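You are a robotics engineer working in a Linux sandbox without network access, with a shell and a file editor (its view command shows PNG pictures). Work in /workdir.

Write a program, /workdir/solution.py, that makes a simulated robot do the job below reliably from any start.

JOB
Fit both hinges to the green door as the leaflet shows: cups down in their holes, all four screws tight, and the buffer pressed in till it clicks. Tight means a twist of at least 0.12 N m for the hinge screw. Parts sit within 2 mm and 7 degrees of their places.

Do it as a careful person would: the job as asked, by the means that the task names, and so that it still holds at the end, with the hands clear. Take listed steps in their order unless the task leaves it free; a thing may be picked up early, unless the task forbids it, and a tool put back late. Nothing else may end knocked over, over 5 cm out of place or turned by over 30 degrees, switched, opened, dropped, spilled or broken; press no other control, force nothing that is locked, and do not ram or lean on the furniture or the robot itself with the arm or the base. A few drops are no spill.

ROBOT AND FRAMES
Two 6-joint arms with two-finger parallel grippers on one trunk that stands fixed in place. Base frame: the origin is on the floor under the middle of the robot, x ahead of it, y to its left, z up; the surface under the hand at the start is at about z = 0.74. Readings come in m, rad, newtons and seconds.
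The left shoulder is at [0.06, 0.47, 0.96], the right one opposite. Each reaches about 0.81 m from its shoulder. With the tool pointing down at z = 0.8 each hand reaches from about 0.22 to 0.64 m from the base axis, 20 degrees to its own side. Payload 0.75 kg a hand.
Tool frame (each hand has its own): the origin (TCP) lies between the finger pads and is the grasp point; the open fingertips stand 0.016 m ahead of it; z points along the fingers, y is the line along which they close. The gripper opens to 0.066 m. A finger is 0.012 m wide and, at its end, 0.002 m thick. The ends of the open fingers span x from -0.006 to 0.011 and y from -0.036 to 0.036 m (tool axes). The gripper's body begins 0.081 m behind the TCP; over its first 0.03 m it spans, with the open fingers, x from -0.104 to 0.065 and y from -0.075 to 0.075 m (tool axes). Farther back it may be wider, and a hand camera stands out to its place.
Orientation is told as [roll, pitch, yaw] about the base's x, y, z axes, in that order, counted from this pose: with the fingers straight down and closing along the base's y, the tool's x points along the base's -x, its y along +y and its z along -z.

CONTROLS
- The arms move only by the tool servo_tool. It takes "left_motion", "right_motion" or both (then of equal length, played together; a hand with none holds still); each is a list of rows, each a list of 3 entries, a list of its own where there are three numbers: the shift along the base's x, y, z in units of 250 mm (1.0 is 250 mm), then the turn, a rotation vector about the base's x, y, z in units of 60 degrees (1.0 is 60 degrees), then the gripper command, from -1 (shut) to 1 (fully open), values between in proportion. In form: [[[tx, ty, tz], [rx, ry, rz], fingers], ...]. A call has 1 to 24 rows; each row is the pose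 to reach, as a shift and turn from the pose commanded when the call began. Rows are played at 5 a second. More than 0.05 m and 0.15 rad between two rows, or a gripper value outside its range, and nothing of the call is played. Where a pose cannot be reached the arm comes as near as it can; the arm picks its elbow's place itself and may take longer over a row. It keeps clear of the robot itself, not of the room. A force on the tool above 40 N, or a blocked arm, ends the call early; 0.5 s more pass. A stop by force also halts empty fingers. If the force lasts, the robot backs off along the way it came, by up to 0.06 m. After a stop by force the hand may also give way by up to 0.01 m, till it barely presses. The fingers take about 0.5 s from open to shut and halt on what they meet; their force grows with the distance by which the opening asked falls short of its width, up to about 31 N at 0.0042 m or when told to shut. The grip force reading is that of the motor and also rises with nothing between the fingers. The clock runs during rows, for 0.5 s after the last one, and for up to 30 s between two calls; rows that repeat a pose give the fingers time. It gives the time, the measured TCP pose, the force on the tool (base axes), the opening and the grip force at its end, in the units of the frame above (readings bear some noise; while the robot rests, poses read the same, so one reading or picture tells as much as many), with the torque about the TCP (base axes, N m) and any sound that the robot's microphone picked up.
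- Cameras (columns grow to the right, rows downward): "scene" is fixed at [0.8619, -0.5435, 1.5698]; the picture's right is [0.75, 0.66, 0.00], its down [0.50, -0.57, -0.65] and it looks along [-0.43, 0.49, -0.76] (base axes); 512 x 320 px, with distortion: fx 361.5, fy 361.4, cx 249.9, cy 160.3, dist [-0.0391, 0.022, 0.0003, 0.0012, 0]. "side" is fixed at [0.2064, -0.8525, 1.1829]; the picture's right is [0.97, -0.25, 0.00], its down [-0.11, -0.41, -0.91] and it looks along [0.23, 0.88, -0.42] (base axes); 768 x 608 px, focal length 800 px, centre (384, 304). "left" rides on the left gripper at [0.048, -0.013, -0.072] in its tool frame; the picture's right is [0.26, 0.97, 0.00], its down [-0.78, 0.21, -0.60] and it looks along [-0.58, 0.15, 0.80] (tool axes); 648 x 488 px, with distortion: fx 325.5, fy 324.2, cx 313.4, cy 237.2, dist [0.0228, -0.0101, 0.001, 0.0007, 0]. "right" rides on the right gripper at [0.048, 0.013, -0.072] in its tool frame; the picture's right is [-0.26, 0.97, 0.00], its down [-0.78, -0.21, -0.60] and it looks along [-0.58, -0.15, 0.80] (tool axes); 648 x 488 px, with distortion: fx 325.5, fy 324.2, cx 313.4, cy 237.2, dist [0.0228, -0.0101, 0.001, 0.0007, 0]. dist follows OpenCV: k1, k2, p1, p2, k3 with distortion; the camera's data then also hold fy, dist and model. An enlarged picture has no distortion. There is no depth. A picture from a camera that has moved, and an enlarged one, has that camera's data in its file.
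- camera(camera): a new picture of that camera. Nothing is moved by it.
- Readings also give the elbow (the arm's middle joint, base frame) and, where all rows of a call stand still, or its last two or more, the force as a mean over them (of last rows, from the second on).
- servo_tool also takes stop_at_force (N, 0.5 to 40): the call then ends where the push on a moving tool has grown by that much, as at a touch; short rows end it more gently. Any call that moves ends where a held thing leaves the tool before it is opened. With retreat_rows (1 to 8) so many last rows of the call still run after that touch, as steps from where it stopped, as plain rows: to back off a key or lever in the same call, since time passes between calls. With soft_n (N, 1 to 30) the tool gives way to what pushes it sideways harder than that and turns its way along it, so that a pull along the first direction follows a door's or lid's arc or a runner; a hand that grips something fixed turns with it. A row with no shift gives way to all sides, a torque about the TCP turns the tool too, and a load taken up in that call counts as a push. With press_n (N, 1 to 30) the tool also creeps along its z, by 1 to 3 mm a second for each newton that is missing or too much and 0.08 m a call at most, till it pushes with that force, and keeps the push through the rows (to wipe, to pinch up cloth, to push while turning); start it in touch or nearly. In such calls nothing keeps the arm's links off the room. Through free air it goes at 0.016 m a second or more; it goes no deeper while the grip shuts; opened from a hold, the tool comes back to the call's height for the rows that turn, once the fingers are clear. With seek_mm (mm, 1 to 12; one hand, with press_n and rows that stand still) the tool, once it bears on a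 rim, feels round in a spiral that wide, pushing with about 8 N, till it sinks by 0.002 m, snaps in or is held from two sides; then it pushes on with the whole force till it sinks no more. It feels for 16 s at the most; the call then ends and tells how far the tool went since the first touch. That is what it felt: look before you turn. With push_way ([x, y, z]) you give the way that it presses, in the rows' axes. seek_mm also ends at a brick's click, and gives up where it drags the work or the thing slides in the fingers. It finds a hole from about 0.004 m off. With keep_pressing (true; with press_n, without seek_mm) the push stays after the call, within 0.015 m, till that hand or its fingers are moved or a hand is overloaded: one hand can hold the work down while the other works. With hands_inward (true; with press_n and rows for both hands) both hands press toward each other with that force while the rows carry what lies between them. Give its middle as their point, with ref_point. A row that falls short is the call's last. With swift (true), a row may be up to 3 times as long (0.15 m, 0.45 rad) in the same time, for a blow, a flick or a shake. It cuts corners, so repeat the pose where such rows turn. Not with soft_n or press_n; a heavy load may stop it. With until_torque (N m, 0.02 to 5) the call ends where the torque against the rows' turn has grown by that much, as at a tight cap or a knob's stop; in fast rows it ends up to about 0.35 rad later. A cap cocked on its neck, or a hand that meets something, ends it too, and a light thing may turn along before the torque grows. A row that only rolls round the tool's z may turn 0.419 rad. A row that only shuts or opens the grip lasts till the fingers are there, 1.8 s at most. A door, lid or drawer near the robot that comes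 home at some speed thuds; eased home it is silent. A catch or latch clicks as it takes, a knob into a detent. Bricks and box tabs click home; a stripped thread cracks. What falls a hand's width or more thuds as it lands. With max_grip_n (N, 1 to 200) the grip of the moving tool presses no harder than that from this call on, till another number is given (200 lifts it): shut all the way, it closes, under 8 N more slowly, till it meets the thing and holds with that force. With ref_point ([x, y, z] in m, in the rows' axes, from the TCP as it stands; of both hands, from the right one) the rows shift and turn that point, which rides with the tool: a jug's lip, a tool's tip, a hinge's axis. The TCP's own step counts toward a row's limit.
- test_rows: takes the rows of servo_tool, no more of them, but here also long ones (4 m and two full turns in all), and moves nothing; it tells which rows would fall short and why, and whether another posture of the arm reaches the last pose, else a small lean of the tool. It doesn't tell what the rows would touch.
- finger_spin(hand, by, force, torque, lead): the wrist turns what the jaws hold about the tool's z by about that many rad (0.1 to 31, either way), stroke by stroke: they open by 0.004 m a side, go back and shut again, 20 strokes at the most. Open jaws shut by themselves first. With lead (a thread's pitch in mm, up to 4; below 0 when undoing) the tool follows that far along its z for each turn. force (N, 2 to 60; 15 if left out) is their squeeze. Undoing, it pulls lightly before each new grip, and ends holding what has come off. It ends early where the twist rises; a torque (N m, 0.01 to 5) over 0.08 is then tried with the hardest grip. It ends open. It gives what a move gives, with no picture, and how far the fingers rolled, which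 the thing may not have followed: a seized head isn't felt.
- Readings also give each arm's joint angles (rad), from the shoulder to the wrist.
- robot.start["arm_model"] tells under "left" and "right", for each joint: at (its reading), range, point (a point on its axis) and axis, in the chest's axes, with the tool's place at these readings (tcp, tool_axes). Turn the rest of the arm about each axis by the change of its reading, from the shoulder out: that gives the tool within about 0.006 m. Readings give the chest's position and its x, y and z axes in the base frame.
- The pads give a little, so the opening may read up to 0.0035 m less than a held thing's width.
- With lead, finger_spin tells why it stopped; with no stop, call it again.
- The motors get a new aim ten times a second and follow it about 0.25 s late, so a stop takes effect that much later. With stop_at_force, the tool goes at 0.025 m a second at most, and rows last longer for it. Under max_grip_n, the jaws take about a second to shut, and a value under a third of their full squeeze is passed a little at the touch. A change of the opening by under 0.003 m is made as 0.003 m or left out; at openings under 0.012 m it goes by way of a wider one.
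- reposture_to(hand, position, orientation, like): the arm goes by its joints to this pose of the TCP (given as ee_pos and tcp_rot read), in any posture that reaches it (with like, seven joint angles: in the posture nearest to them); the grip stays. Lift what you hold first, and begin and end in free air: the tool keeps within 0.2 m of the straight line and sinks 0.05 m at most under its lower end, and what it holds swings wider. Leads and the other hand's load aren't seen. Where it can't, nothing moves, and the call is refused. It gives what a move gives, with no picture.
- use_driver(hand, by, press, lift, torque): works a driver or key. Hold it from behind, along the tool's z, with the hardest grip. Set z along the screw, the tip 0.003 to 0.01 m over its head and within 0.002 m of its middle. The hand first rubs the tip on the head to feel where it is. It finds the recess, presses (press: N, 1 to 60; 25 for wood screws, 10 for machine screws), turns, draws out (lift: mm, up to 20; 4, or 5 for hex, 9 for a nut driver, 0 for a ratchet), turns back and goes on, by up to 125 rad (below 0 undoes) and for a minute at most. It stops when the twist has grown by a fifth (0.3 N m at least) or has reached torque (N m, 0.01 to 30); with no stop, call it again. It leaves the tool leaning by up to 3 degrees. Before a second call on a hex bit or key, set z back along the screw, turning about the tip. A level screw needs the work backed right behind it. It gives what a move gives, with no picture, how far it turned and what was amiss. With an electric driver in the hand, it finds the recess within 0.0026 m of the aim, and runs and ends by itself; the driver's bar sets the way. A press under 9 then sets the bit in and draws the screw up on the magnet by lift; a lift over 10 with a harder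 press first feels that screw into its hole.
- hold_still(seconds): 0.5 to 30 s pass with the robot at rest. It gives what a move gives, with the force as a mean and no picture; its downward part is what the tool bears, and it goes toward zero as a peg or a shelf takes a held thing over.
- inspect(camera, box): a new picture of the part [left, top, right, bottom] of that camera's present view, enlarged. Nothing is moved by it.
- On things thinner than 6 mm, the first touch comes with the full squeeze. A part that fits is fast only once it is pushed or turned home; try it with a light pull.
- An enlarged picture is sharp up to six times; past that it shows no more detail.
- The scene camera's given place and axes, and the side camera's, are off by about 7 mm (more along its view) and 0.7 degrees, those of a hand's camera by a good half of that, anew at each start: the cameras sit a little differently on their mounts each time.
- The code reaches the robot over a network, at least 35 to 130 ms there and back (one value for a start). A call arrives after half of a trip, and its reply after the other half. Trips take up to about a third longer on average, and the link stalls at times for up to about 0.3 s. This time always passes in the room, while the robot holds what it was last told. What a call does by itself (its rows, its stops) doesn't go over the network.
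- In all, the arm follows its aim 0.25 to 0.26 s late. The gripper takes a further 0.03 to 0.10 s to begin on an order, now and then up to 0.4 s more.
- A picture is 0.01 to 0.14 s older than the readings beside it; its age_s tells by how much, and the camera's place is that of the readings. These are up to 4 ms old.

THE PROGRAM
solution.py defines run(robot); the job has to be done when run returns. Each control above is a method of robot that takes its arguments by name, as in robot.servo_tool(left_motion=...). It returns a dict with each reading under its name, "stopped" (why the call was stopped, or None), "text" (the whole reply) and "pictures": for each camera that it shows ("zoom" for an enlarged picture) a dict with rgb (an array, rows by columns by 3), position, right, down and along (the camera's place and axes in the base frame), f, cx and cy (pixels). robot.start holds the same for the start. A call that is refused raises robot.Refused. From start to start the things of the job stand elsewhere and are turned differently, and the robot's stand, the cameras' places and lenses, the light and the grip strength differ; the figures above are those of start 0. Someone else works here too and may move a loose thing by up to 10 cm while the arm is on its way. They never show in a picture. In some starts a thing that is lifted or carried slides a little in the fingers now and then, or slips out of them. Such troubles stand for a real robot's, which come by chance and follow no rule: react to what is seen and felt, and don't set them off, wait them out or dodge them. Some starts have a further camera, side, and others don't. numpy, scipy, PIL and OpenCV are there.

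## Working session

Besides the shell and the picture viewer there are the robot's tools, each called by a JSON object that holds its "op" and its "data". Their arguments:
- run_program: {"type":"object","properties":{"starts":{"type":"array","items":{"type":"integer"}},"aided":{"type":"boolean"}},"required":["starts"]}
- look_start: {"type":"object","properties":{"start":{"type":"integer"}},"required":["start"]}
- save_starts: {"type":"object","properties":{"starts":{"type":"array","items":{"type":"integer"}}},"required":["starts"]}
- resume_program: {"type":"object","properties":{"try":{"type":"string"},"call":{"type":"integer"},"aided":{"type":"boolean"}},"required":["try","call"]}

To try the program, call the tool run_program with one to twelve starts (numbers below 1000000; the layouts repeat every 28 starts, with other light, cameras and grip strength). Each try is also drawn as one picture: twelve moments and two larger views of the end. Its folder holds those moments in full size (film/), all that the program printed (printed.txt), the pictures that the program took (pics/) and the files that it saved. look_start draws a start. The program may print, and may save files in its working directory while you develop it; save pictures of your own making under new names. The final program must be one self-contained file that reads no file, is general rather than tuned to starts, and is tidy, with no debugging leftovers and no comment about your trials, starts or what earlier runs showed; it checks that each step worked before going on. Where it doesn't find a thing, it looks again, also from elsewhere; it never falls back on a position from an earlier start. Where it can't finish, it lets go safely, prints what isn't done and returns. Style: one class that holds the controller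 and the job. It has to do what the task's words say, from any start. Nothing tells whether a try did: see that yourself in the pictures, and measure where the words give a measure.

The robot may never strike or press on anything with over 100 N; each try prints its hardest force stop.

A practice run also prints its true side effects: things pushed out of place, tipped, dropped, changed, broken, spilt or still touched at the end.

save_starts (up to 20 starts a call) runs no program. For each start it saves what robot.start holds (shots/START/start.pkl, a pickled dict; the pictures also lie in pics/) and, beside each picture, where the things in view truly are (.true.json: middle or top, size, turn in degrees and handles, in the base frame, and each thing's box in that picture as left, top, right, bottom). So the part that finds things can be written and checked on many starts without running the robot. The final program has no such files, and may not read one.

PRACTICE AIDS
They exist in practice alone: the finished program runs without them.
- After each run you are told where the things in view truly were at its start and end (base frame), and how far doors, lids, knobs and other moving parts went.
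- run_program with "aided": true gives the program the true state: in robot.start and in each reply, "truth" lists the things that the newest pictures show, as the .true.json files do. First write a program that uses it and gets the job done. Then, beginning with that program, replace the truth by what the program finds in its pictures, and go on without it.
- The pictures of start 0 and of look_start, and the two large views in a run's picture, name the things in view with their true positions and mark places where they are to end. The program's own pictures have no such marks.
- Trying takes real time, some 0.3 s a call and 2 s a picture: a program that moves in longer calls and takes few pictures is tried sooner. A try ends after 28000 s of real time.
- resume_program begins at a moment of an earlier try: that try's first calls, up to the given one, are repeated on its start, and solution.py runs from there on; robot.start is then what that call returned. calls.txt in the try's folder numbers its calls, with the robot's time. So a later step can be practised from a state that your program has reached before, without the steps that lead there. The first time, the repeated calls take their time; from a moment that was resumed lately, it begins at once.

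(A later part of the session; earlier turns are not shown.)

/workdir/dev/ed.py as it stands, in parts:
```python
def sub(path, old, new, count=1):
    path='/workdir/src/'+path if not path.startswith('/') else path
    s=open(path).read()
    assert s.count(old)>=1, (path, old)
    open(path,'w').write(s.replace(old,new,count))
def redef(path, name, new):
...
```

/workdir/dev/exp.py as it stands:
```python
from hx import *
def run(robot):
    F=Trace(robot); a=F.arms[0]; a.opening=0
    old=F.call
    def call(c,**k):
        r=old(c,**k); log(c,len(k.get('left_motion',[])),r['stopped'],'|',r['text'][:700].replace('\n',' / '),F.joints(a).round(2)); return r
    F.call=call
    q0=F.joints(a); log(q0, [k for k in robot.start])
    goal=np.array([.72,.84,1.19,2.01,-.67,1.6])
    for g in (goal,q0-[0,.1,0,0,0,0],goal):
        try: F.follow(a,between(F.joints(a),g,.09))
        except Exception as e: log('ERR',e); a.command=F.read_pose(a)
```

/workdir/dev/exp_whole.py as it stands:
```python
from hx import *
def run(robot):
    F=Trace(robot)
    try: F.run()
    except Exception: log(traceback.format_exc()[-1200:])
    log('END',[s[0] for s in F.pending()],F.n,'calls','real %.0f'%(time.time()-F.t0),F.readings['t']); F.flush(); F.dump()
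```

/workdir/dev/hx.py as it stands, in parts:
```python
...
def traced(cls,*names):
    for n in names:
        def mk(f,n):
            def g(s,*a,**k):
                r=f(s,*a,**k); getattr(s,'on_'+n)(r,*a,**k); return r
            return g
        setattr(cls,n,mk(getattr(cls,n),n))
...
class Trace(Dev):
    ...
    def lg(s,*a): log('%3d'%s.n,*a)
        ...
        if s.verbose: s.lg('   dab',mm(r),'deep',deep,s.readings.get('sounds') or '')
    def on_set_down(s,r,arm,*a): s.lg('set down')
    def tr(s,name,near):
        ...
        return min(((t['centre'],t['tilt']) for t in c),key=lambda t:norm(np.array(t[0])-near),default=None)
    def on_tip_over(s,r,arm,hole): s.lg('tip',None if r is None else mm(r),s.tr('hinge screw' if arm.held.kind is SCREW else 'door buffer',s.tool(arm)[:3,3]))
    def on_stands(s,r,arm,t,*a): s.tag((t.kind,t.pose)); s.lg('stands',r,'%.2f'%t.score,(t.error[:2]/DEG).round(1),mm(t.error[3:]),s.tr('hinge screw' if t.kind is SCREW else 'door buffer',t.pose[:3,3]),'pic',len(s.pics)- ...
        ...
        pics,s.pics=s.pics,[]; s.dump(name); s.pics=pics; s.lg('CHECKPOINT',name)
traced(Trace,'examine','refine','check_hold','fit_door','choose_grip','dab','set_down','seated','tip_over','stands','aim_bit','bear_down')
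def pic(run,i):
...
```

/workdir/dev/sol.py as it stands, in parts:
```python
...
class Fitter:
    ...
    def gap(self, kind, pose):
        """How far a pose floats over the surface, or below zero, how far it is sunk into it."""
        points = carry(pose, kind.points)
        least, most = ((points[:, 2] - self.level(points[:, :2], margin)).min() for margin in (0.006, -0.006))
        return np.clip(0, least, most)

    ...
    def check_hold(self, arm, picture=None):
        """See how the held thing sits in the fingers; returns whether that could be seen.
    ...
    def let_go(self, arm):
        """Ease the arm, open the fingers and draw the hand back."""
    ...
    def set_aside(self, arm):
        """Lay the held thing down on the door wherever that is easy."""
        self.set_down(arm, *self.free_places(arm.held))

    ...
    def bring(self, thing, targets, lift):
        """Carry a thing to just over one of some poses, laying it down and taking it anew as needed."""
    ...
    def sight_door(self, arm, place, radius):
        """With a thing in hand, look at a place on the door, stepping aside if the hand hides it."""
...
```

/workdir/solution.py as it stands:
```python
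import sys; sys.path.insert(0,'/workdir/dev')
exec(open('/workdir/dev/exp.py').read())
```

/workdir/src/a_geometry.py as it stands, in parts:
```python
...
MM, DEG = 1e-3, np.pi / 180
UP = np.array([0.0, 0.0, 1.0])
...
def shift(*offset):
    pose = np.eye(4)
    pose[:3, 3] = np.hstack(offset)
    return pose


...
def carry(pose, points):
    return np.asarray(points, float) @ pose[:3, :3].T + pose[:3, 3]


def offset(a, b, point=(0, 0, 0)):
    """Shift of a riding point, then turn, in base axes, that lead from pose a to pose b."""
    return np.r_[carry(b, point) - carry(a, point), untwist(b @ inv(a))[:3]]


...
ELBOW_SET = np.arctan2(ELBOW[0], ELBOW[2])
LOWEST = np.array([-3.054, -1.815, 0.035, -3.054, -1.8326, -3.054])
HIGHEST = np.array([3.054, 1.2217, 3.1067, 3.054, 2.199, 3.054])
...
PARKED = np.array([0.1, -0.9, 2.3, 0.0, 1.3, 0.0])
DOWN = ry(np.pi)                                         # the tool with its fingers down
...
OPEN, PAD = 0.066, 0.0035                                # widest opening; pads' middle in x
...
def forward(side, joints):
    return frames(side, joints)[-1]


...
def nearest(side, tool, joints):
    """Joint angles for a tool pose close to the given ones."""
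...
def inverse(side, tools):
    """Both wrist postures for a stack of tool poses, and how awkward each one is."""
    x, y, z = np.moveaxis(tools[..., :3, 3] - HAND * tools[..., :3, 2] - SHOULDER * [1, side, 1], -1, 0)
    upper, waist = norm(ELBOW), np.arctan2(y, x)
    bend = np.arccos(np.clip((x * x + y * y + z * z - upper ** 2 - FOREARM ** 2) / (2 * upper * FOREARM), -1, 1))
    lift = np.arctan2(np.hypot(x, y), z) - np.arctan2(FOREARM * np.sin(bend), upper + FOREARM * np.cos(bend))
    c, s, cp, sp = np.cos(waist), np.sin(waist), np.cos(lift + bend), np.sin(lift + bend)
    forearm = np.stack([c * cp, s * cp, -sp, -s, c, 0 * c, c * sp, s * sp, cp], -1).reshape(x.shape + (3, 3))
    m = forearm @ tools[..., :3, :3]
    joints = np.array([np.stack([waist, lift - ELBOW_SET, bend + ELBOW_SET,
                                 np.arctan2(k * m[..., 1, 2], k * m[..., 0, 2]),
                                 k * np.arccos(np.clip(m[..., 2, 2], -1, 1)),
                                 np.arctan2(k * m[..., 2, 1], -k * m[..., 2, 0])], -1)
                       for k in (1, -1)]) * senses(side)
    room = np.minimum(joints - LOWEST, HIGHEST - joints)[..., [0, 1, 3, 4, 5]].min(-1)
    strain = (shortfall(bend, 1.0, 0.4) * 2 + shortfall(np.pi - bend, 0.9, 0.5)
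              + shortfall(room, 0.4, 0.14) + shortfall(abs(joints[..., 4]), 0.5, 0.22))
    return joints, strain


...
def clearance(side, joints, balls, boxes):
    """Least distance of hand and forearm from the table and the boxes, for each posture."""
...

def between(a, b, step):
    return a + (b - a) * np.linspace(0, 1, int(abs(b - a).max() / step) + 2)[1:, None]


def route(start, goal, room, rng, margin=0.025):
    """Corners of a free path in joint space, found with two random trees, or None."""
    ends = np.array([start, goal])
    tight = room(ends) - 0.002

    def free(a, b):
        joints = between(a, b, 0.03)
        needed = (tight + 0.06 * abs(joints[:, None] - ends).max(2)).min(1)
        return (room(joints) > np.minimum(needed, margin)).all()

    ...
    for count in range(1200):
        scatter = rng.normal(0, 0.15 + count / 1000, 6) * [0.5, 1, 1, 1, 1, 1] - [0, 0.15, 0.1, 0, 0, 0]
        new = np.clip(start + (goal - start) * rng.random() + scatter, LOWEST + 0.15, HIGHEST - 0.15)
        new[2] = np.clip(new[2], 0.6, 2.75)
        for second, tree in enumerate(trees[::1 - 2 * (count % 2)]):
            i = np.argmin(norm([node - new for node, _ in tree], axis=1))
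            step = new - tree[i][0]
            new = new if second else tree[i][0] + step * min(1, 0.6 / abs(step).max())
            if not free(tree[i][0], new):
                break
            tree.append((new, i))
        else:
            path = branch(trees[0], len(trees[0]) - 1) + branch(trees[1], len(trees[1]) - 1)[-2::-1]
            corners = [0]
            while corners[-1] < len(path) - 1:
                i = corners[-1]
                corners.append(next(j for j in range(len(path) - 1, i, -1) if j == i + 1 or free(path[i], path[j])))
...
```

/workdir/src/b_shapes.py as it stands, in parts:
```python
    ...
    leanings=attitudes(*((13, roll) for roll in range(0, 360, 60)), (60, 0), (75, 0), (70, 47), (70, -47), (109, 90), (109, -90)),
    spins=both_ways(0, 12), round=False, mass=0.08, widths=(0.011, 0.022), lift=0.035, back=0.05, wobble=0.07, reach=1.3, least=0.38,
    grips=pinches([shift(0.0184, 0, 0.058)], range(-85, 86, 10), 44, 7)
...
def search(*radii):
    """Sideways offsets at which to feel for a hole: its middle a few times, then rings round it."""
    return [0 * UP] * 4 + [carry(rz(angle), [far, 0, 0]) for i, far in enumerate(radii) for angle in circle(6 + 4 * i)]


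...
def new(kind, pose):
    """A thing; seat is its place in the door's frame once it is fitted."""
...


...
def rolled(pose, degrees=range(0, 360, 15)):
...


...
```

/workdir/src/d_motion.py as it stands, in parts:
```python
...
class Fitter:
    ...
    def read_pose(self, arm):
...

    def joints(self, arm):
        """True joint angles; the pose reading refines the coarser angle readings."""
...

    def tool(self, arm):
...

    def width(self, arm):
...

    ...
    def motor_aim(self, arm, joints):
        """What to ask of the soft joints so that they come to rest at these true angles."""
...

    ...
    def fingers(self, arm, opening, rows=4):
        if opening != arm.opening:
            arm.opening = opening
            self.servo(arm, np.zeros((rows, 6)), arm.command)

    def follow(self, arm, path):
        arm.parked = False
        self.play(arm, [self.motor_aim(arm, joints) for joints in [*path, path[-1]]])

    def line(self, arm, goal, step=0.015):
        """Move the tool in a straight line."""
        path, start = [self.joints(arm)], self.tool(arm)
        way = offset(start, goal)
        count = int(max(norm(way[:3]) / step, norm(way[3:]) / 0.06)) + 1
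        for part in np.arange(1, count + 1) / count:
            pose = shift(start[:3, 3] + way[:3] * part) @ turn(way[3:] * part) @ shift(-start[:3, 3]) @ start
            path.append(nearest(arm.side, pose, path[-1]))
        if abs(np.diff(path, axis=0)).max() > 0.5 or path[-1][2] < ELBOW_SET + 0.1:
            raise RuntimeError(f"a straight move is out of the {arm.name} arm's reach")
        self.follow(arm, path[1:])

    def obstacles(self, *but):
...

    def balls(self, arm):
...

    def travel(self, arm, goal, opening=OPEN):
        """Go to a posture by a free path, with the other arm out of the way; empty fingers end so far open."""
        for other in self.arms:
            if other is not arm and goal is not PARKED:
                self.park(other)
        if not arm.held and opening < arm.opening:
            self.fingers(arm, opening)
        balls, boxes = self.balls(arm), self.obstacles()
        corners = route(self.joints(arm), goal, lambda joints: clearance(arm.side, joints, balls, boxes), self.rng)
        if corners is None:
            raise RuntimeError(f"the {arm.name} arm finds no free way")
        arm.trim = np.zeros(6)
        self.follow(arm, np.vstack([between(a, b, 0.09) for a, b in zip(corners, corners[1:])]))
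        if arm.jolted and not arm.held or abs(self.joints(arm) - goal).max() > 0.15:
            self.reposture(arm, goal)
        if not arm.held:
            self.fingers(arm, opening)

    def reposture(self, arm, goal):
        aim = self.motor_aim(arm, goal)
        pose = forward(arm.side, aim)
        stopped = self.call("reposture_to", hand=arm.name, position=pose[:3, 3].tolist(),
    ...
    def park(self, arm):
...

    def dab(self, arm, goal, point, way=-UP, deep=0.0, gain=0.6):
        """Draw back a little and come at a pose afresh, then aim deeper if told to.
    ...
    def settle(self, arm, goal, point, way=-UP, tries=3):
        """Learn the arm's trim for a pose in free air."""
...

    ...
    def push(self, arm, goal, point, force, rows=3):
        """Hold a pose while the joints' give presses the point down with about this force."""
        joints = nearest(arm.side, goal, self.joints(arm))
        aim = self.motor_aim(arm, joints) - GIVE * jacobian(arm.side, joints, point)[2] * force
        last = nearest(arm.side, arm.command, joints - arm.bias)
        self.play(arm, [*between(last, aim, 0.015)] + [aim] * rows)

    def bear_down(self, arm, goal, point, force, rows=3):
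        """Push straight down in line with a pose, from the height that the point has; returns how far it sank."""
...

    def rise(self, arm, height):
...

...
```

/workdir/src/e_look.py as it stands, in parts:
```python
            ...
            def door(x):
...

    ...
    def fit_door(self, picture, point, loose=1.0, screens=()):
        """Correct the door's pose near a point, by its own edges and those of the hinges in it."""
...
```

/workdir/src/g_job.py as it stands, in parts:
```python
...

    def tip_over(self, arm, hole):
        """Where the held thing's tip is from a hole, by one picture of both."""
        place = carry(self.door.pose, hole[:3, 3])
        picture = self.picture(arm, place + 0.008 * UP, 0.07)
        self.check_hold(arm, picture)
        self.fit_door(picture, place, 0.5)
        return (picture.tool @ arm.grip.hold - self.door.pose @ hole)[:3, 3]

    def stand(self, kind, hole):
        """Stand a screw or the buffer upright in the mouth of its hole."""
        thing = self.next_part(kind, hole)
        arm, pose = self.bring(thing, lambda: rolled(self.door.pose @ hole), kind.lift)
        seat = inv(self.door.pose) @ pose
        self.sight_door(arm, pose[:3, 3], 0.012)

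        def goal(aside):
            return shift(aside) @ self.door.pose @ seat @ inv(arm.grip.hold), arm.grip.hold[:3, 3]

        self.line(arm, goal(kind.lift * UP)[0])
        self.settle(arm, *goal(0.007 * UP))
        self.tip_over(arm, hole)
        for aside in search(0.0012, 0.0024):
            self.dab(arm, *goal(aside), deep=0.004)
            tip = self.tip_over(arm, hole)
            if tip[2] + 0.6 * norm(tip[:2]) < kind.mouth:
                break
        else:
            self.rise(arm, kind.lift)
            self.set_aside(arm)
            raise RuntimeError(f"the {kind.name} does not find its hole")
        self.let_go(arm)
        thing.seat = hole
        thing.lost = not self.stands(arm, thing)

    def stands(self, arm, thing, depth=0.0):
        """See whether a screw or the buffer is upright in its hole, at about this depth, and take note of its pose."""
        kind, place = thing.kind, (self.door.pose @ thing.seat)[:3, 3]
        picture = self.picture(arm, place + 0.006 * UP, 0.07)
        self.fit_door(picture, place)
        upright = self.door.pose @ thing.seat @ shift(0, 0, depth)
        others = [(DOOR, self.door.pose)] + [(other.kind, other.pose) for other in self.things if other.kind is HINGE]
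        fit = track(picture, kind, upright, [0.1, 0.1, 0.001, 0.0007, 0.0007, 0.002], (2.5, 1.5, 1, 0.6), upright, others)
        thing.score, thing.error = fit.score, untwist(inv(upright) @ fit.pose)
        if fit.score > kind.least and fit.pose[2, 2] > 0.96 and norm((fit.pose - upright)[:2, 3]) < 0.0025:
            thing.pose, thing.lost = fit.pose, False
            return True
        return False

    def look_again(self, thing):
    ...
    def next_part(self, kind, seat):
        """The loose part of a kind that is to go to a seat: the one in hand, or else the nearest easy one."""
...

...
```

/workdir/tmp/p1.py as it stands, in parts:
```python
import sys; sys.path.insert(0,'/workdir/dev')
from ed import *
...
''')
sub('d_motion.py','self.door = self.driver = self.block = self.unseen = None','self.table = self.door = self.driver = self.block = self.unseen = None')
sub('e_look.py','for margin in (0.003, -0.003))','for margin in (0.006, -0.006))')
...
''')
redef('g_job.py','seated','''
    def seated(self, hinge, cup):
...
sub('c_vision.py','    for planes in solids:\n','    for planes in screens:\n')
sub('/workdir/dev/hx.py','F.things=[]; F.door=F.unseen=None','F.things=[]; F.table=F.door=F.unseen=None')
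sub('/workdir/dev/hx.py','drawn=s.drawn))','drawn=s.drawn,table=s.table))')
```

```bash
cd /workdir; cp dev/exp_whole.py dev/exp.py; cat > tmp/p2.py <<'EOF'
import sys; sys.path.insert(0,'/workdir/dev')
from ed import *
redef('a_geometry.py','between','''
def between(a, b, step):
    """Postures on the way from a to b; while the wrist is nearly straight, only its pitch moves."""
    pitch = np.linspace(a[4], b[4], 100)
    progress = np.r_[0, np.cumsum(np.clip(abs(pitch[1:]) - 0.11, 1e-4, 0.15))]
    path = a + np.outer(progress / progress[-1], b - a)
    path[:, 4] = pitch
    length = np.r_[0, np.cumsum(abs(np.diff(path, axis=0)).max(1) + 1e-9)]
    marks = np.linspace(0, length[-1], int(length[-1] / step) + 2)[1:]
    return np.array([np.interp(marks, length, angles) for angles in path.T]).T
''')
sub('a_geometry.py','''            if not free(tree[i][0], new):''','''            new[4] = np.copysign(max(abs(new[4]), 0.3), new[4])
            if not free(tree[i][0], new):''')
sub('a_geometry.py','room = np.minimum(joints - LOWEST, HIGHEST - joints)[..., [0, 1, 3, 4, 5]].min(-1)','room = (np.minimum(joints - LOWEST, HIGHEST - joints) + [0, 0.1, 1, 0, 0, 0]).min(-1)')
sub('b_shapes.py','widths=(0.011, 0.022)','widths=(0.011, 0.025)')
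redef('d_motion.py','play','''
    def play(self, arm, aims):
        """Send motor aims, one a row, with rows put in where a step would be too long; returns whether all ran."""
        last, poses = nearest(arm.side, arm.command, self.joints(arm) - arm.bias), []
        for aim in aims:
            step = offset(forward(arm.side, last), forward(arm.side, aim))
            count = int(max(norm(step[:3]) / 0.04, norm(step[3:]) / 0.12)) + 1
            poses.extend(forward(arm.side, np.linspace(last, aim, count + 1)[1:]))
            last = aim
        return all(self.servo(arm, poses[first:first + 24]) for first in range(0, len(poses), 24))
''')
redef('d_motion.py','servo','''
    def servo(self, arm, poses):
        """Command some poses and watch over the load; returns whether the arm could take them all."""
        steps = [offset(arm.command, pose) for pose in poses]
        rows = [[(s[:3] / 0.25).tolist(), (s[3:] / (60 * DEG)).tolist(), 2 * arm.opening / OPEN - 1] for s in steps]
        reply = self.call("servo_tool", **{arm.name + "_motion": rows})
        stopped, short = reply["stopped"], "out of reach" in reply["text"]
        arm.command, arm.jolted = poses[-1], arm.jolted or short or bool(stopped)
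        if stopped:
            arm.command = self.read_pose(arm)
        elif short:
            arm.command = forward(arm.side, self.motor_aim(arm, self.joints(arm)))
        if arm.held and (self.width(arm) < 0.4 * arm.grip.width or "left the tool" in (stopped or "")):
            thing, arm.held = arm.held, None
            pose = self.tool(arm) @ arm.grip.hold
            thing.pose, thing.lost = shift(0, 0, -self.gap(thing.kind, pose)) @ pose, True
            raise RuntimeError(f"the {thing.kind.name} left the fingers")
        if stopped:
            raise RuntimeError(f"the {arm.name} arm was stopped: {stopped}")
        return not short
''')
sub('d_motion.py','self.servo(arm, np.zeros((rows, 6)), arm.command)','self.servo(arm, [arm.command] * rows)')
sub('d_motion.py','        self.play(arm, [self.motor_aim(arm, joints) for joints in [*path, path[-1]]])','        return self.play(arm, [self.motor_aim(arm, joints) for joints in [*path, path[-1]]])')
sub('d_motion.py','''        if abs(np.diff(path, axis=0)).max() > 0.5 or path[-1][2] < ELBOW_SET + 0.1:
            raise RuntimeError(f"a straight move is out of the {arm.name} arm's reach")
        self.follow(arm, path[1:])''','''        if abs(np.diff(path, axis=0)).max() > 0.5 or path[-1][2] < ELBOW_SET + 0.1 or not self.follow(arm, path[1:]):
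            raise RuntimeError(f"a straight move is out of the {arm.name} arm's reach")''')
redef('d_motion.py','travel','''
    def travel(self, arm, goal, opening=OPEN):
        """Go to a posture by a free path, with the other arm out of the way; empty fingers end so far open."""
        for other in self.arms:
            if other is not arm and goal is not PARKED:
                self.park(other)
        if not arm.held and opening < arm.opening:
            self.fingers(arm, opening)
        balls, boxes, arm.trim = self.balls(arm), self.obstacles(), np.zeros(6)
        for _ in range(4):
            corners = route(self.joints(arm), goal, lambda joints: clearance(arm.side, joints, balls, boxes), self.rng)
            if corners is None:
                raise RuntimeError(f"the {arm.name} arm finds no free way")
            self.follow(arm, np.vstack([between(a, b, 0.09) for a, b in zip(corners, corners[1:])]))
            arrived = abs(self.joints(arm) - goal).max() < 0.15
            if arm.jolted:
                self.take_aim(arm, goal if arrived else self.joints(arm))
            if arrived:
                return self.fingers(arm, arm.opening if arm.held else opening)
        raise RuntimeError(f"the {arm.name} arm does not reach its posture")
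''')
redef('d_motion.py','reposture','''
    def take_aim(self, arm, joints):
        """Command the posture that the arm has outright, so that its commanded pose is known again."""
        aim = self.motor_aim(arm, joints)
        pose = forward(arm.side, aim)
        with suppress(RuntimeError):
            reply = self.call("reposture_to", hand=arm.name, position=pose[:3, 3].tolist(), like=np.insert(aim, 2, 0).tolist(),
                              orientation=Rotation.from_matrix((pose @ DOWN)[:3, :3]).as_euler("xyz").tolist())
            arm.jolted = bool(reply["stopped"])
            arm.command = self.read_pose(arm) if arm.jolted else pose
''')
sub('d_motion.py','*between(last, aim, 0.015)]','*np.linspace(last, aim, int(abs(aim - last).max() / 0.015) + 2)[1:]]')
redef('g_job.py','tip_over','''
    def tip_over(self, arm, hole):
        """Where the held thing's tip is from a hole, by one picture of both."""
        place = carry(self.door.pose, hole[:3, 3])
        picture = self.picture(arm, place + 0.008 * UP, 0.07)
        self.check_hold(arm, picture)
        self.door.lost = not (self.fit_door(picture, place, 0.5) or self.fit_door(picture, place, 1.5))
        if self.door.lost:
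            raise RuntimeError("the hole is not where it was")
        return (picture.tool @ arm.grip.hold - self.door.pose @ hole)[:3, 3]
''')
redef('g_job.py','stand','''
    def stand(self, kind, hole):
        """Stand a screw or the buffer upright in the mouth of its hole."""
        thing = self.next_part(kind, hole)
        arm, pose = self.bring(thing, lambda: rolled(self.door.pose @ hole), kind.lift)
        self.sight_door(arm, pose[:3, 3], 0.012)
        try:
            entered = self.feel_for_mouth(arm, hole, inv(self.door.pose) @ pose)
        finally:
            if not arm.held:
                thing.seat = hole
        if not entered:
            self.rise(arm, kind.lift)
            self.set_aside(arm)
            raise RuntimeError(f"the {kind.name} does not find its hole")
        self.let_go(arm)
        thing.seat = hole
        thing.lost = not self.stands(arm, thing)

    def feel_for_mouth(self, arm, hole, seat):
        """Dab the held thing's tip at a hole; returns whether it is seen to have entered."""
        kind, aligned = arm.held.kind, None

        def goal(aside):
            return shift(aside) @ self.door.pose @ seat @ inv(arm.grip.hold), arm.grip.hold[:3, 3]

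        for aside in search(0.001, 0.002):
            pivoted = 0 if aligned is None else np.arccos(min(aligned @ arm.grip.hold[:3, 2], 1))
            if pivoted > 20 * DEG:
                break
            if aligned is None or pivoted > 5 * DEG:
                self.line(arm, goal(0.012 * UP)[0])
                self.settle(arm, *goal(0.007 * UP))
                self.tip_over(arm, hole)
                aligned = arm.grip.hold[:3, 2]
            self.dab(arm, *goal(aside), deep=0.0015)
            tip = self.tip_over(arm, hole)
            if tip[2] + 0.6 * norm(tip[:2]) > kind.mouth and norm(tip[:2]) < 0.0014:
                self.bear_down(arm, *goal(tip * [1, 1, 0]), 6)
                tip = self.tip_over(arm, hole)
            if tip[2] + 0.6 * norm(tip[:2]) < kind.mouth:
                return True
        return False
''')
sub('/workdir/dev/hx.py',"    def on_set_down(",'''    def on_fingers(s,r,arm,opening,*a):
        if opening==0 and not arm.held: s.lg('   shut w %.1f'%(s.width(arm)*1e3))
    def on_servo(s,r,arm,*a):
        if not r: s.lg('SHORT',[l for l in s.readings['text'].split('\\n') if 'reach' in l],s.joints(arm).round(2))
    def on_take_aim(s,r,arm,*a): s.lg('take_aim',arm.jolted)
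    def on_set_down(''')
sub('/workdir/dev/hx.py',"traced(Trace,","traced(Trace,'fingers','servo','take_aim',")
sub('/workdir/dev/exp.py',"    F=Trace(robot)\n","    sol.TRIES=3; F=Trace(robot)\n")
EOF
python3 tmp/p2.py && ./build.sh && cp dev/exp.py dev/exp_whole.py && python3 -c "
import sys; sys.path.insert(0,'dev'); from hx import *
print(between(np.array([0,0,1,1,1.,0]),np.array([1,0,1,2,-.6,1]),.09).round(2)[8:20])"
```

```text
[[ 0.64  0.    1.    1.64  0.2   0.64]
 [ 0.66  0.    1.    1.66  0.11  0.66]
 [ 0.66  0.    1.    1.66  0.02  0.66]
 [ 0.66  0.    1.    1.66 -0.07  0.66]
 [ 0.66  0.    1.    1.66 -0.16  0.66]
 [ 0.71  0.    1.    1.71 -0.24  0.71]
 [ 0.78  0.    1.    1.78 -0.33  0.78]
 [ 0.86  0.    1.    1.86 -0.42  0.86]
 [ 0.93  0.    1.    1.93 -0.51  0.93]
 [ 1.    0.    1.    2.   -0.6   1.  ]]
```

{"op": "run_program", "data": {"starts": [0,1,3,4], "aided": true}}

```text
start 0: the program ran to its end; ended at 408 s after 171 calls; force stops 0; side effects: dr hinge0 is still touched; picture: runs/043_start0/film.png
truly, at the start (base frame, m): concealed hinge middle [0.722, 0.323, 0.783], turned 64.0 degrees; concealed hinge middle [0.426, 0.445, 0.763], turned 63.0 degrees; hinge screw middle [0.438, -0.378, 0.744], turned 162.0 degrees; hinge screw middle [0.389, -0.262, 0.744], turned -49.0 degrees; hinge screw middle [0.386, -0.18, 0.744], turned -137.0 degrees; hinge screw middle [0.6, -0.245, 0.744], turned -126.0 degrees; door buffer middle [0.464, -0.42, 0.748], turned 9.0 degrees; screw block middle [0.495, -0.3, 0.749], turned -90.0 degrees; electric cross screwdriver middle [0.733, -0.274, 0.899], turned -83.0 degrees; way bar (green end pushed in: it drives in; red: o middle [0.729, -0.274, 0.848], slid to 0.005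 (shut -0.005, open 0.005); cross screwdriver middle [0.745, -0.357, 0.841], turned -83.0 degrees; wall unit door middle [0.555, 0.0, 0.749], turned -90.0 degrees; electric cross screwdriver shaft middle [0.734, -0.274, 0.795], turned to -0.0 degrees (shut 0.0, open 360.0); tool block middle [0.74, -0.316, 0.775], turned -83.0 degrees
truly, at the end (base frame, m): concealed hinge middle [0.198, -0.45, 1.076], turned -87.0 degrees; concealed hinge middle [0.426, 0.445, 0.763], turned 63.0 degrees; hinge screw middle [0.438, -0.378, 0.744], turned 162.0 degrees; hinge screw middle [0.389, -0.262, 0.744], turned -49.0 degrees; hinge screw middle [0.386, -0.18, 0.744], turned -137.0 degrees; hinge screw middle [0.6, -0.245, 0.744], turned -126.0 degrees; door buffer middle [0.464, -0.42, 0.748], turned 9.0 degrees; screw block middle [0.495, -0.3, 0.749], turned -90.0 degrees
truly, parts that move: way bar (green end pushed in: it drives in; red: o slides from -5 (shut) to 5 (open) mm: 5 at the start, 5 to 5 on the way, 5 at the end; electric cross screwdriver shaft turns from 0 (shut) to 360 (open) degrees: -0 at the start, -0 to -0 on the way, -0 at the end
not done: fit hinge 1
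not done: fit hinge 2
not done: set screw 3
not done: set screw 4
not done: set screw 1
not done: set screw 2
not done: tighten screw 1
not done: tighten screw 2
not done: tighten screw 3
not done: tighten screw 4
not done: set the buffer
not done: press the buffer in

start 1: the program ran to its end; ended at 474 s after 233 calls; force stops 0; side effects: none; picture: runs/043_start1/film.png
truly, at the start (base frame, m): concealed hinge middle [0.562, 0.312, 0.783], turned 157.0 degrees; concealed hinge middle [0.339, 0.119, 0.772], turned 163.0 degrees; hinge screw middle [0.417, -0.512, 0.744], turned 36.0 degrees; hinge screw middle [0.303, -0.323, 0.744], turned 103.0 degrees; hinge screw middle [0.607, -0.325, 0.744], turned 101.0 degrees; hinge screw middle [0.299, -0.231, 0.744], turned 104.0 degrees; door buffer middle [0.277, -0.397, 0.748], turned -145.0 degrees; screw block middle [0.395, -0.4, 0.749], turned -90.0 degrees; electric cross screwdriver middle [0.609, -0.416, 0.899], turned -105.0 degrees; way bar (green end pushed in: it drives in; red: o middle [0.605, -0.415, 0.848], slid to 0.005 (shut -0.005, open 0.005); cross screwdriver middle [0.589, -0.497, 0.841], turned -105.0 degrees; wall unit door middle [0.455, -0.1, 0.749], turned -90.0 degrees; electric cross screwdriver shaft middle [0.61, -0.416, 0.795], turned to -0.0 degrees (shut 0.0, open 360.0); tool block middle [0.599, -0.457, 0.775], turned -105.0 degrees; hinge block middle [0.465, 0.21, 0.749], turned -90.0 degrees
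truly, at the end (base frame, m): concealed hinge middle [0.563, 0.015, 0.789], turned -89.0 degrees; concealed hinge middle [0.564, -0.215, 0.789], turned -90.0 degrees; hinge screw middle [0.417, -0.512, 0.744], turned 36.0 degrees; hinge screw middle [0.607, -0.325, 0.744], turned 101.0 degrees; hinge screw middle [0.56, -0.027, 0.762], turned -133.0 degrees; door buffer middle [0.277, -0.397, 0.748], turned -145.0 degrees; screw block middle [0.395, -0.4, 0.749], turned -90.0 degrees; electric cross screwdriver middle [0.609, -0.416, 0.899], turned -105.0 degrees; cross screwdriver middle [0.589, -0.497, 0.841], turned -105.0 degrees; way bar (green end pushed in: it drives in; red: o middle [0.605, -0.415, 0.848], slid to 0.005 (shut -0.005, open 0.005)
truly, parts that move: way bar (green end pushed in: it drives in; red: o slides from -5 (shut) to 5 (open) mm: 5 at the start, 5 to 5 on the way, 5 at the end; electric cross screwdriver shaft turns from 0 (shut) to 360 (open) degrees: -0 at the start, -0 to -0 on the way, -0 at the end
not done: set screw 3
not done: set screw 4
not done: set screw 1
not done: set screw 2
not done: tighten screw 1
not done: tighten screw 2
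not done: tighten screw 3
not done: tighten screw 4
not done: set the buffer
not done: press the buffer in

start 3: the program ran to its end; ended at 419 s after 141 calls; force stops 0; side effects: none; picture: runs/043_start3/film.png
truly, at the start (base frame, m): concealed hinge middle [0.485, 0.599, 0.762], turned 18.0 degrees; concealed hinge middle [0.584, 0.366, 0.783], turned -81.0 degrees; hinge screw middle [0.291, -0.088, 0.744], turned 142.0 degrees; hinge screw middle [0.278, -0.212, 0.744], turned 109.0 degrees; hinge screw middle [0.497, -0.183, 0.744], turned 178.0 degrees; hinge screw middle [0.321, -0.274, 0.744], turned 49.0 degrees; door buffer middle [0.297, -0.141, 0.748], turned 28.0 degrees; screw block middle [0.395, -0.2, 0.749], turned -90.0 degrees; electric cross screwdriver middle [0.606, -0.193, 0.899], turned -98.0 degrees; way bar (green end pushed in: it drives in; red: o middle [0.601, -0.193, 0.848], slid to 0.005 (shut -0.005, open 0.005); wall unit door middle [0.455, 0.1, 0.749], turned -90.0 degrees; cross screwdriver middle [0.596, -0.276, 0.841], turned -98.0 degrees; electric cross screwdriver shaft middle [0.607, -0.193, 0.795], turned to -0.0 degrees (shut 0.0, open 360.0); tool block middle [0.601, -0.235, 0.775], turned -98.0 degrees; hinge block middle [0.447, 0.451, 0.749], turned -96.0 degrees
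truly, at the end (base frame, m): concealed hinge middle [0.485, 0.599, 0.762], turned 18.0 degrees; concealed hinge middle [0.677, 0.312, 0.762], turned -78.0 degrees; hinge screw middle [0.291, -0.088, 0.744], turned 142.0 degrees; hinge screw middle [0.278, -0.212, 0.744], turned 109.0 degrees; hinge screw middle [0.497, -0.183, 0.744], turned 178.0 degrees; hinge screw middle [0.321, -0.274, 0.744], turned 49.0 degrees; door buffer middle [0.297, -0.141, 0.748], turned 28.0 degrees; hinge block middle [0.447, 0.451, 0.749], turned -96.0 degrees; screw block middle [0.395, -0.2, 0.749], turned -90.0 degrees; cross screwdriver middle [0.596, -0.276, 0.841], turned -98.0 degrees
truly, parts that move: way bar (green end pushed in: it drives in; red: o slides from -5 (shut) to 5 (open) mm: 5 at the start, 5 to 5 on the way, 5 at the end; electric cross screwdriver shaft turns from 0 (shut) to 360 (open) degrees: -0 at the start, -0 to -0 on the way, -0 at the end
not done: fit hinge 1
not done: fit hinge 2
not done: set screw 3
not done: set screw 4
not done: set screw 1
not done: set screw 2
not done: tighten screw 1
not done: tighten screw 2
not done: tighten screw 3
not done: tighten screw 4
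not done: set the buffer
not done: press the buffer in

start 4: the program ran to its end; ended at 980 s after 482 calls; force stops 1, the hardest at 45 N; side effects: none; picture: runs/043_start4/film.png
truly, at the start (base frame, m): concealed hinge middle [0.515, 0.451, 0.783], turned -171.0 degrees; concealed hinge middle [0.767, 0.273, 0.783], turned 64.0 degrees; hinge screw middle [0.576, -0.331, 0.744], turned 92.0 degrees; hinge screw middle [0.345, -0.121, 0.744], turned 128.0 degrees; hinge screw middle [0.404, -0.451, 0.744], turned -171.0 degrees; hinge screw middle [0.359, -0.063, 0.744], turned 97.0 degrees; door buffer middle [0.448, -0.362, 0.748], turned -37.0 degrees; screw block middle [0.445, -0.3, 0.749], turned -90.0 degrees; cross screwdriver middle [0.659, -0.391, 0.841], turned -115.0 degrees; electric cross screwdriver middle [0.693, -0.315, 0.899], turned -115.0 degrees; way bar (green end pushed in: it drives in; red: o middle [0.689, -0.313, 0.848], slid to 0.005 (shut -0.005, open 0.005); electric cross screwdriver shaft middle [0.694, -0.315, 0.795], turned to -0.0 degrees (shut 0.0, open 360.0); tool block middle [0.676, -0.354, 0.775], turned -115.0 degrees; hinge block middle [0.515, 0.31, 0.749], turned -90.0 degrees
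truly, at the end (base frame, m): concealed hinge middle [0.613, 0.116, 0.789], turned -90.0 degrees; concealed hinge middle [0.614, -0.114, 0.789], turned -90.0 degrees; hinge screw middle [0.602, -0.138, 0.766], turned 114.0 degrees; hinge screw middle [0.601, 0.14, 0.766], turned 165.0 degrees; hinge screw middle [0.602, -0.09, 0.766], turned 164.0 degrees; hinge screw middle [0.601, 0.092, 0.766], turned 44.0 degrees; door buffer middle [0.448, -0.362, 0.748], turned -37.0 degrees; screw block middle [0.445, -0.3, 0.749], turned -90.0 degrees; hinge block middle [0.515, 0.31, 0.749], turned -90.0 degrees
truly, parts that move: way bar (green end pushed in: it drives in; red: o slides from -5 (shut) to 5 (open) mm: 5 at the start, 5 to 5 on the way, 5 at the end; electric cross screwdriver shaft turns from 0 (shut) to 360 (open) degrees: -0 at the start, -0.8 to 1.9 on the way, -0.5 at the end
not done: tighten screw 1
not done: tighten screw 2
not done: tighten screw 3
not done: tighten screw 4
not done: set the buffer
not done: press the buffer in
```

```bash
cd /workdir/runs; sed -n '3p;9p;15p' ../tmp/mon.txt; for s in 0 3; do echo == $s; grep -v ' dab' 043_start$s/log.txt | cut -c1-200 | head -40; done; echo == 1;  sed -n '/set screw 3/,$p' 043_start1/log.txt | cut -c1-200 | head -70
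```

```text
01:34:17 1269 0.36 286852 6.8 python3.13 286804 7.4 python3.13 284444 7.7 python3.13 284264 6.8 python3.13 17580 0.3 process_api 15692 0.5 python3.13
01:37:17 2611 0.60 668388 22.1 python3.13 622084 17.0 python3.13 613992 12.8 python3.13 604244 17.2 python3.13 17616 0.3 process_api 16236 0.3 python3.13
01:40:17 1513 0.51 662960 15.5 python3.13 630920 10.6 python3.13 16252 0.3 python3.13 16108 0.3 python3.13 15692 0.5 python3.13 15384 0.3 process_api
== 0
  0 STEP find the parts and the tools survey t=0 real=0
 76 STEP fit hinge 1 fit_hinge t=224 real=187
 76 grip hinge left fine z [-0.57  0.   -0.82] x [ 0.8  0.  -0.6] q [ 0.1  0.7  1.3  0.3  0.6 -0.5]
 80 refine hinge True 0.52 pic 26
 86    shut w 17.2
 88 hold True 0.56 w 17.2 [-0.1  0.  -0. ] [-0.6  0.1  0.2] pic 27
 90 hold True 0.54 w 17.2 [0.2 0.8 0.2] [-1.2  0.3  0.1] pic 28
 97 refine hinge True 0.63 pic 29
 97 set down
 97 grip hinge right fine z [ 0.91  0.   -0.42] x [-0.4  0.  -0.9] q [ 0.4  0.9  1.2  1.2  1.3 -2.1]
103 refine hinge True 0.49 pic 30
108    shut w 17.0
110 hold False 0.20 w 17.0 [0. 0. 0.] [-0.7  0.   0.2] pic 31
112 hold True 0.38 w 17.0 [-0.1  1.5  0. ] [-12.8   0.   -6.9] pic 32
114 hold True 0.37 w 17.0 [-0.3  3.5  0.6] [-13.4  -0.1  -7.3] pic 33
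116 door True 0.90 [555.6   1.7] 0.13 pic 34
143 hold True 0.40 w 17.2 [-0.5  3.9  1.1] [-5.4 -0.1 -3.2] pic 35
145 hold True 0.39 w 17.2 [-0.6  4.1  1.1] [-5.5 -0.1 -3. ] pic 36
152 refine hinge True 0.51 pic 37
152 set down
152 FAIL the cup does not find its hole
153 STEP fit hinge 1 fit_hinge t=374 real=321
153 grip hinge right fine z [ 0.97  0.   -0.26] x [-0.3  0.  -1. ] q [ 1.   0.8  1.6  0.9 -0.7 -0.5]
155 refine hinge True 0.54 pic 38
155 grip hinge right fine z [ 0.97  0.   -0.26] x [-0.3  0.  -1. ] q [ 0.8  0.8  1.7  0.3 -0.7 -0.2]
157 refine hinge True 0.48 pic 39
162    shut w 12.2
164 hold False 0.11 w 12.2 [ 0.  -0.1  0. ] [ 0.5  0.  -0.6] pic 40
166 hold True 0.42 w 12.2 [ 0.2 17.8 -0.1] [-12.1   0.2  -1.7] pic 41
166 FAIL there is no room to lay the hinge down
167 STEP fit hinge 1 fit_hinge t=398 real=345
167 FAIL there is no room to lay the hinge down
168 STEP fit hinge 1 park t=399 real=347
168 STEP fit hinge 1 set_aside t=399 real=347
168 FAIL there is no room to lay the hinge down
169 STEP fit hinge 1 park t=401 real=348
END ['fit hinge 1', 'fit hinge 2', 'set screw 3', 'set screw 4', 'set screw 1', 'set screw 2', 'tighten screw 1', 'tighten screw 2', 'tighten screw 3', 'tighten screw 4', 'set the buffer', 'press the 
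== 3
  0 STEP find the parts and the tools survey t=0 real=0
 69 examine screw [ 335. -460.  743.] False 0.24
 71 examine screw [ 595. -460.  743.] False 0.23
 73 examine screw [ 435. -200.  761.] False 0.19
 77 examine screw [540. 490. 761.] False 0.29
 81 examine screw [ 770. -290.  743.] False 0.00
 86 examine screw [690. 185. 743.] False 0.21
 92 examine screw [ 675. -345.  743.] False 0.17
 96 examine screw [ 385. -175.  761.] False 0.11
102 examine screw [610. 145. 743.] False 0.02
110 STEP fit hinge 1 fit_hinge t=325 real=261
110 grip hinge left fine z [ 0.09  0.   -1.  ] x [-1.   0.  -0.1] q [ 0.2  0.7  1.2 -0.   1.2  0.4]
114 refine hinge True 0.66 pic 39
121    shut w 17.2
123 hold True 0.69 w 17.2 [ 0.1 -0.4 -0.2] [ 0.7 -0.  -0.3] pic 40
124 FAIL the hinge left the fingers
125 STEP fit hinge 1 fit_hinge t=354 real=282
127 take_aim False
129 examine hinge [562. 219. 763.] False 0.24
131 examine hinge [560. 210. 763.] False 0.32
132 examine hinge [650. 310. 757.] True 0.53
134 examine hinge [670. 311. 761.] True 0.39
134 FAIL no grip brings the hinge to its place
135 STEP fit hinge 1 fit_hinge t=393 real=331
137 examine hinge [672. 312. 757.] True 0.48
139 examine hinge [670. 315. 765.] True 0.46
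139 FAIL no grip brings the hinge to its place
140 STEP fit hinge 1 park t=414 real=358
141 STEP fit hinge 1 park t=419 real=361
END ['fit hinge 1', 'fit hinge 2', 'set screw 3', 'set screw 4', 'set screw 1', 'set screw 2', 'tighten screw 1', 'tighten screw 2', 'tighten screw 3', 'tighten screw 4', 'set the buffer', 'press the 
== 1
131 STEP set screw 3 stand t=307 real=251
131 FAIL no grip brings the screw to its place
132 STEP set screw 3 stand t=310 real=253
132 grip screw right fine z [ 0.84 -0.13 -0.53] x [-0.5 -0.2 -0.8] q [0.6 0.2 2.4 0.8 0.3 1.8]
138 refine screw True 0.72 pic 36
140    dab [-1.4 -0.5 -0.6] deep 0 
141    dab [ 0.9 -1.1 -0.7] deep 0 
142    dab [0.7 0.8 1.8] deep 0.002 
143    shut w 9.5
145 hold True 0.45 w 9.5 [ 2.3  0.5 -2.8] [-0.3 -0.2  1.2] pic 37
148 hold True 0.52 w 9.5 [ 3.   0.6 -3.9] [-0.3 -0.2  1. ] pic 38
150 door True 0.69 [455.  -99.8] -0.52 pic 39
152    dab [-0.5  0.1 -0.6] deep 0 
153 hold True 0.53 w 9.5 [ 2.9  1.1 -3.8] [-0.3 -0.2  1. ] pic 40
153 door True 0.65 [ 454.4 -100.3] -0.61 pic 40
153 tip [-0.1 -0.8  6.6] ([0.552, -0.01, 0.773], 4)
154    dab [1.2 0.7 1.2] deep 0.0015 
155 hold True 0.57 w 9.5 [ 3.9  2.3 -5.5] [-0.2 -0.5  1. ] pic 41
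155 door True 0.68 [ 454.3 -100.7] -0.65 pic 41
155 tip [ 2.1 -0.8  1.7] ([0.553, -0.01, 0.768], 3)
156    dab [1.  0.9 1.4] deep 0.0015 
157 hold True 0.46 w 9.5 [ 3.3  2.7 -4.9] [-0.4 -0.2  1.1] pic 42
157 door True 0.70 [ 454.2 -100.3] -0.70 pic 42
157 tip [ 0.6 -0.5  1.8] ([0.553, -0.01, 0.768], 1)
158    bear 6 sank 0.1 [0.2 1.1 1.2] F [3.6, 3.4, 2.3] [] None
159 hold True 0.52 w 9.5 [ 4.   2.9 -6.1] [-0.3 -0.3  1.1] pic 43
159 door True 0.67 [ 454.2 -100.2] -0.73 pic 43
159 tip [ 1.4 -0.9  1.8] ([0.553, -0.011, 0.768], 1)
160    dab [ 0.9 -0.6  1.4] deep 0.0015 
161 hold True 0.45 w 9.5 [ 4.   2.8 -6.1] [-0.4 -0.3  1.1] pic 44
161 door True 0.68 [ 454. -100.] -0.76 pic 44
161 tip [ 1.3 -1.9  1.8] ([0.553, -0.012, 0.769], 1)
162    dab [-1.2  0.4  1. ] deep 0.0015 
163 hold True 0.52 w 9.5 [ 3.7  3.4 -5.8] [-0.4 -0.3  1.1] pic 45
163 door True 0.67 [ 454.2 -100.4] -0.77 pic 45
163 tip [-1.3 -1.   1.8] ([0.55, -0.011, 0.769], 1)
164    dab [ 0.3 -0.6  1.2] deep 0.0015 
165 hold True 0.52 w 9.5 [ 3.5  3.  -5.5] [-0.4 -0.2  1.2] pic 46
165 door True 0.67 [ 454.  -100.2] -0.78 pic 46
165 tip [ 1.7 -1.9  1.9] ([0.553, -0.012, 0.769], 1)
166    dab [ 1.  -1.1  1.3] deep 0.0015 
167 hold True 0.51 w 9.5 [ 4.2  3.3 -6.4] [-0.4 -0.4  1.1] pic 47
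167 door True 0.68 [454.1 -99.8] -0.78 pic 47
167 tip [ 1.9 -2.2  1.8] ([0.553, -0.012, 0.769], 2)
168    dab [-1.6  0.6  0.9] deep 0.0015 
169 hold True 0.56 w 9.5 [ 4.3  3.5 -6.6] [-0.4 -0.4  1.1] pic 48
169 door True 0.65 [ 454.1 -100. ] -0.78 pic 48
169 tip [-1.7  0.1  1.9] ([0.55, -0.009, 0.769], 0)
170    dab [1.4 0.3 1.2] deep 0.0015 
171 hold True 0.58 w 9.5 [ 4.1  3.5 -6.5] [-0.4 -0.3  1.2] pic 49
171 door True 0.68 [454.2 -99.8] -0.80 pic 49
171 tip [ 0.1 -1.3  1.9] ([0.552, -0.011, 0.769], 0)
172    bear 6 sank -0.0 [-0.7  1.5  1. ] F [3.4, 3.4, 1.9] [] None
173 hold True 0.50 w 9.5 [ 4.3  4.  -7. ] [-0.4 -0.3  1.2] pic 50
173 door True 0.70 [453.9 -99.8] -0.83 pic 50
173 tip [-0.3 -1.4  1.8] ([0.551, -0.011, 0.769], 1)
174    dab [ 0.7 -0.8  1.6] deep 0.0015 
175 hold True 0.49 w 9.5 [ 3.9  4.1 -6.5] [-0.5 -0.2  1.3] pic 51
175 door True 0.68 [453.8 -99.9] -0.86 pic 51
175 tip [ 0.1 -2.9  1.9] ([0.552, -0.013, 0.769], 1)
176    dab [-1.4 -0.7  1.3] deep 0.0015 
177 hold True 0.51 w 9.5 [ 3.4  4.2 -6.2] [-0.6 -0.   1.3] pic 52
177 door True 0.67 [453.8 -99.9] -0.87 pic 52
177 tip [-1.2 -3.   1.9] ([0.551, -0.013, 0.769], 1)
178    dab [0.5 0.2 1.6] deep 0.0015 
179 hold True 0.55 w 9.5 [ 3.2  4.8 -5.9] [-0.5 -0.   1.3] pic 53
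179 door True 0.69 [453.8 -99.7] -0.84 pic 53
179 tip [ 2.1 -1.4  1.9] ([0.554, -0.011, 0.769], 1)
180 FAIL the screw left the fingers
181 STEP see whether a screw is in its hole look_again t=394 real=359
```

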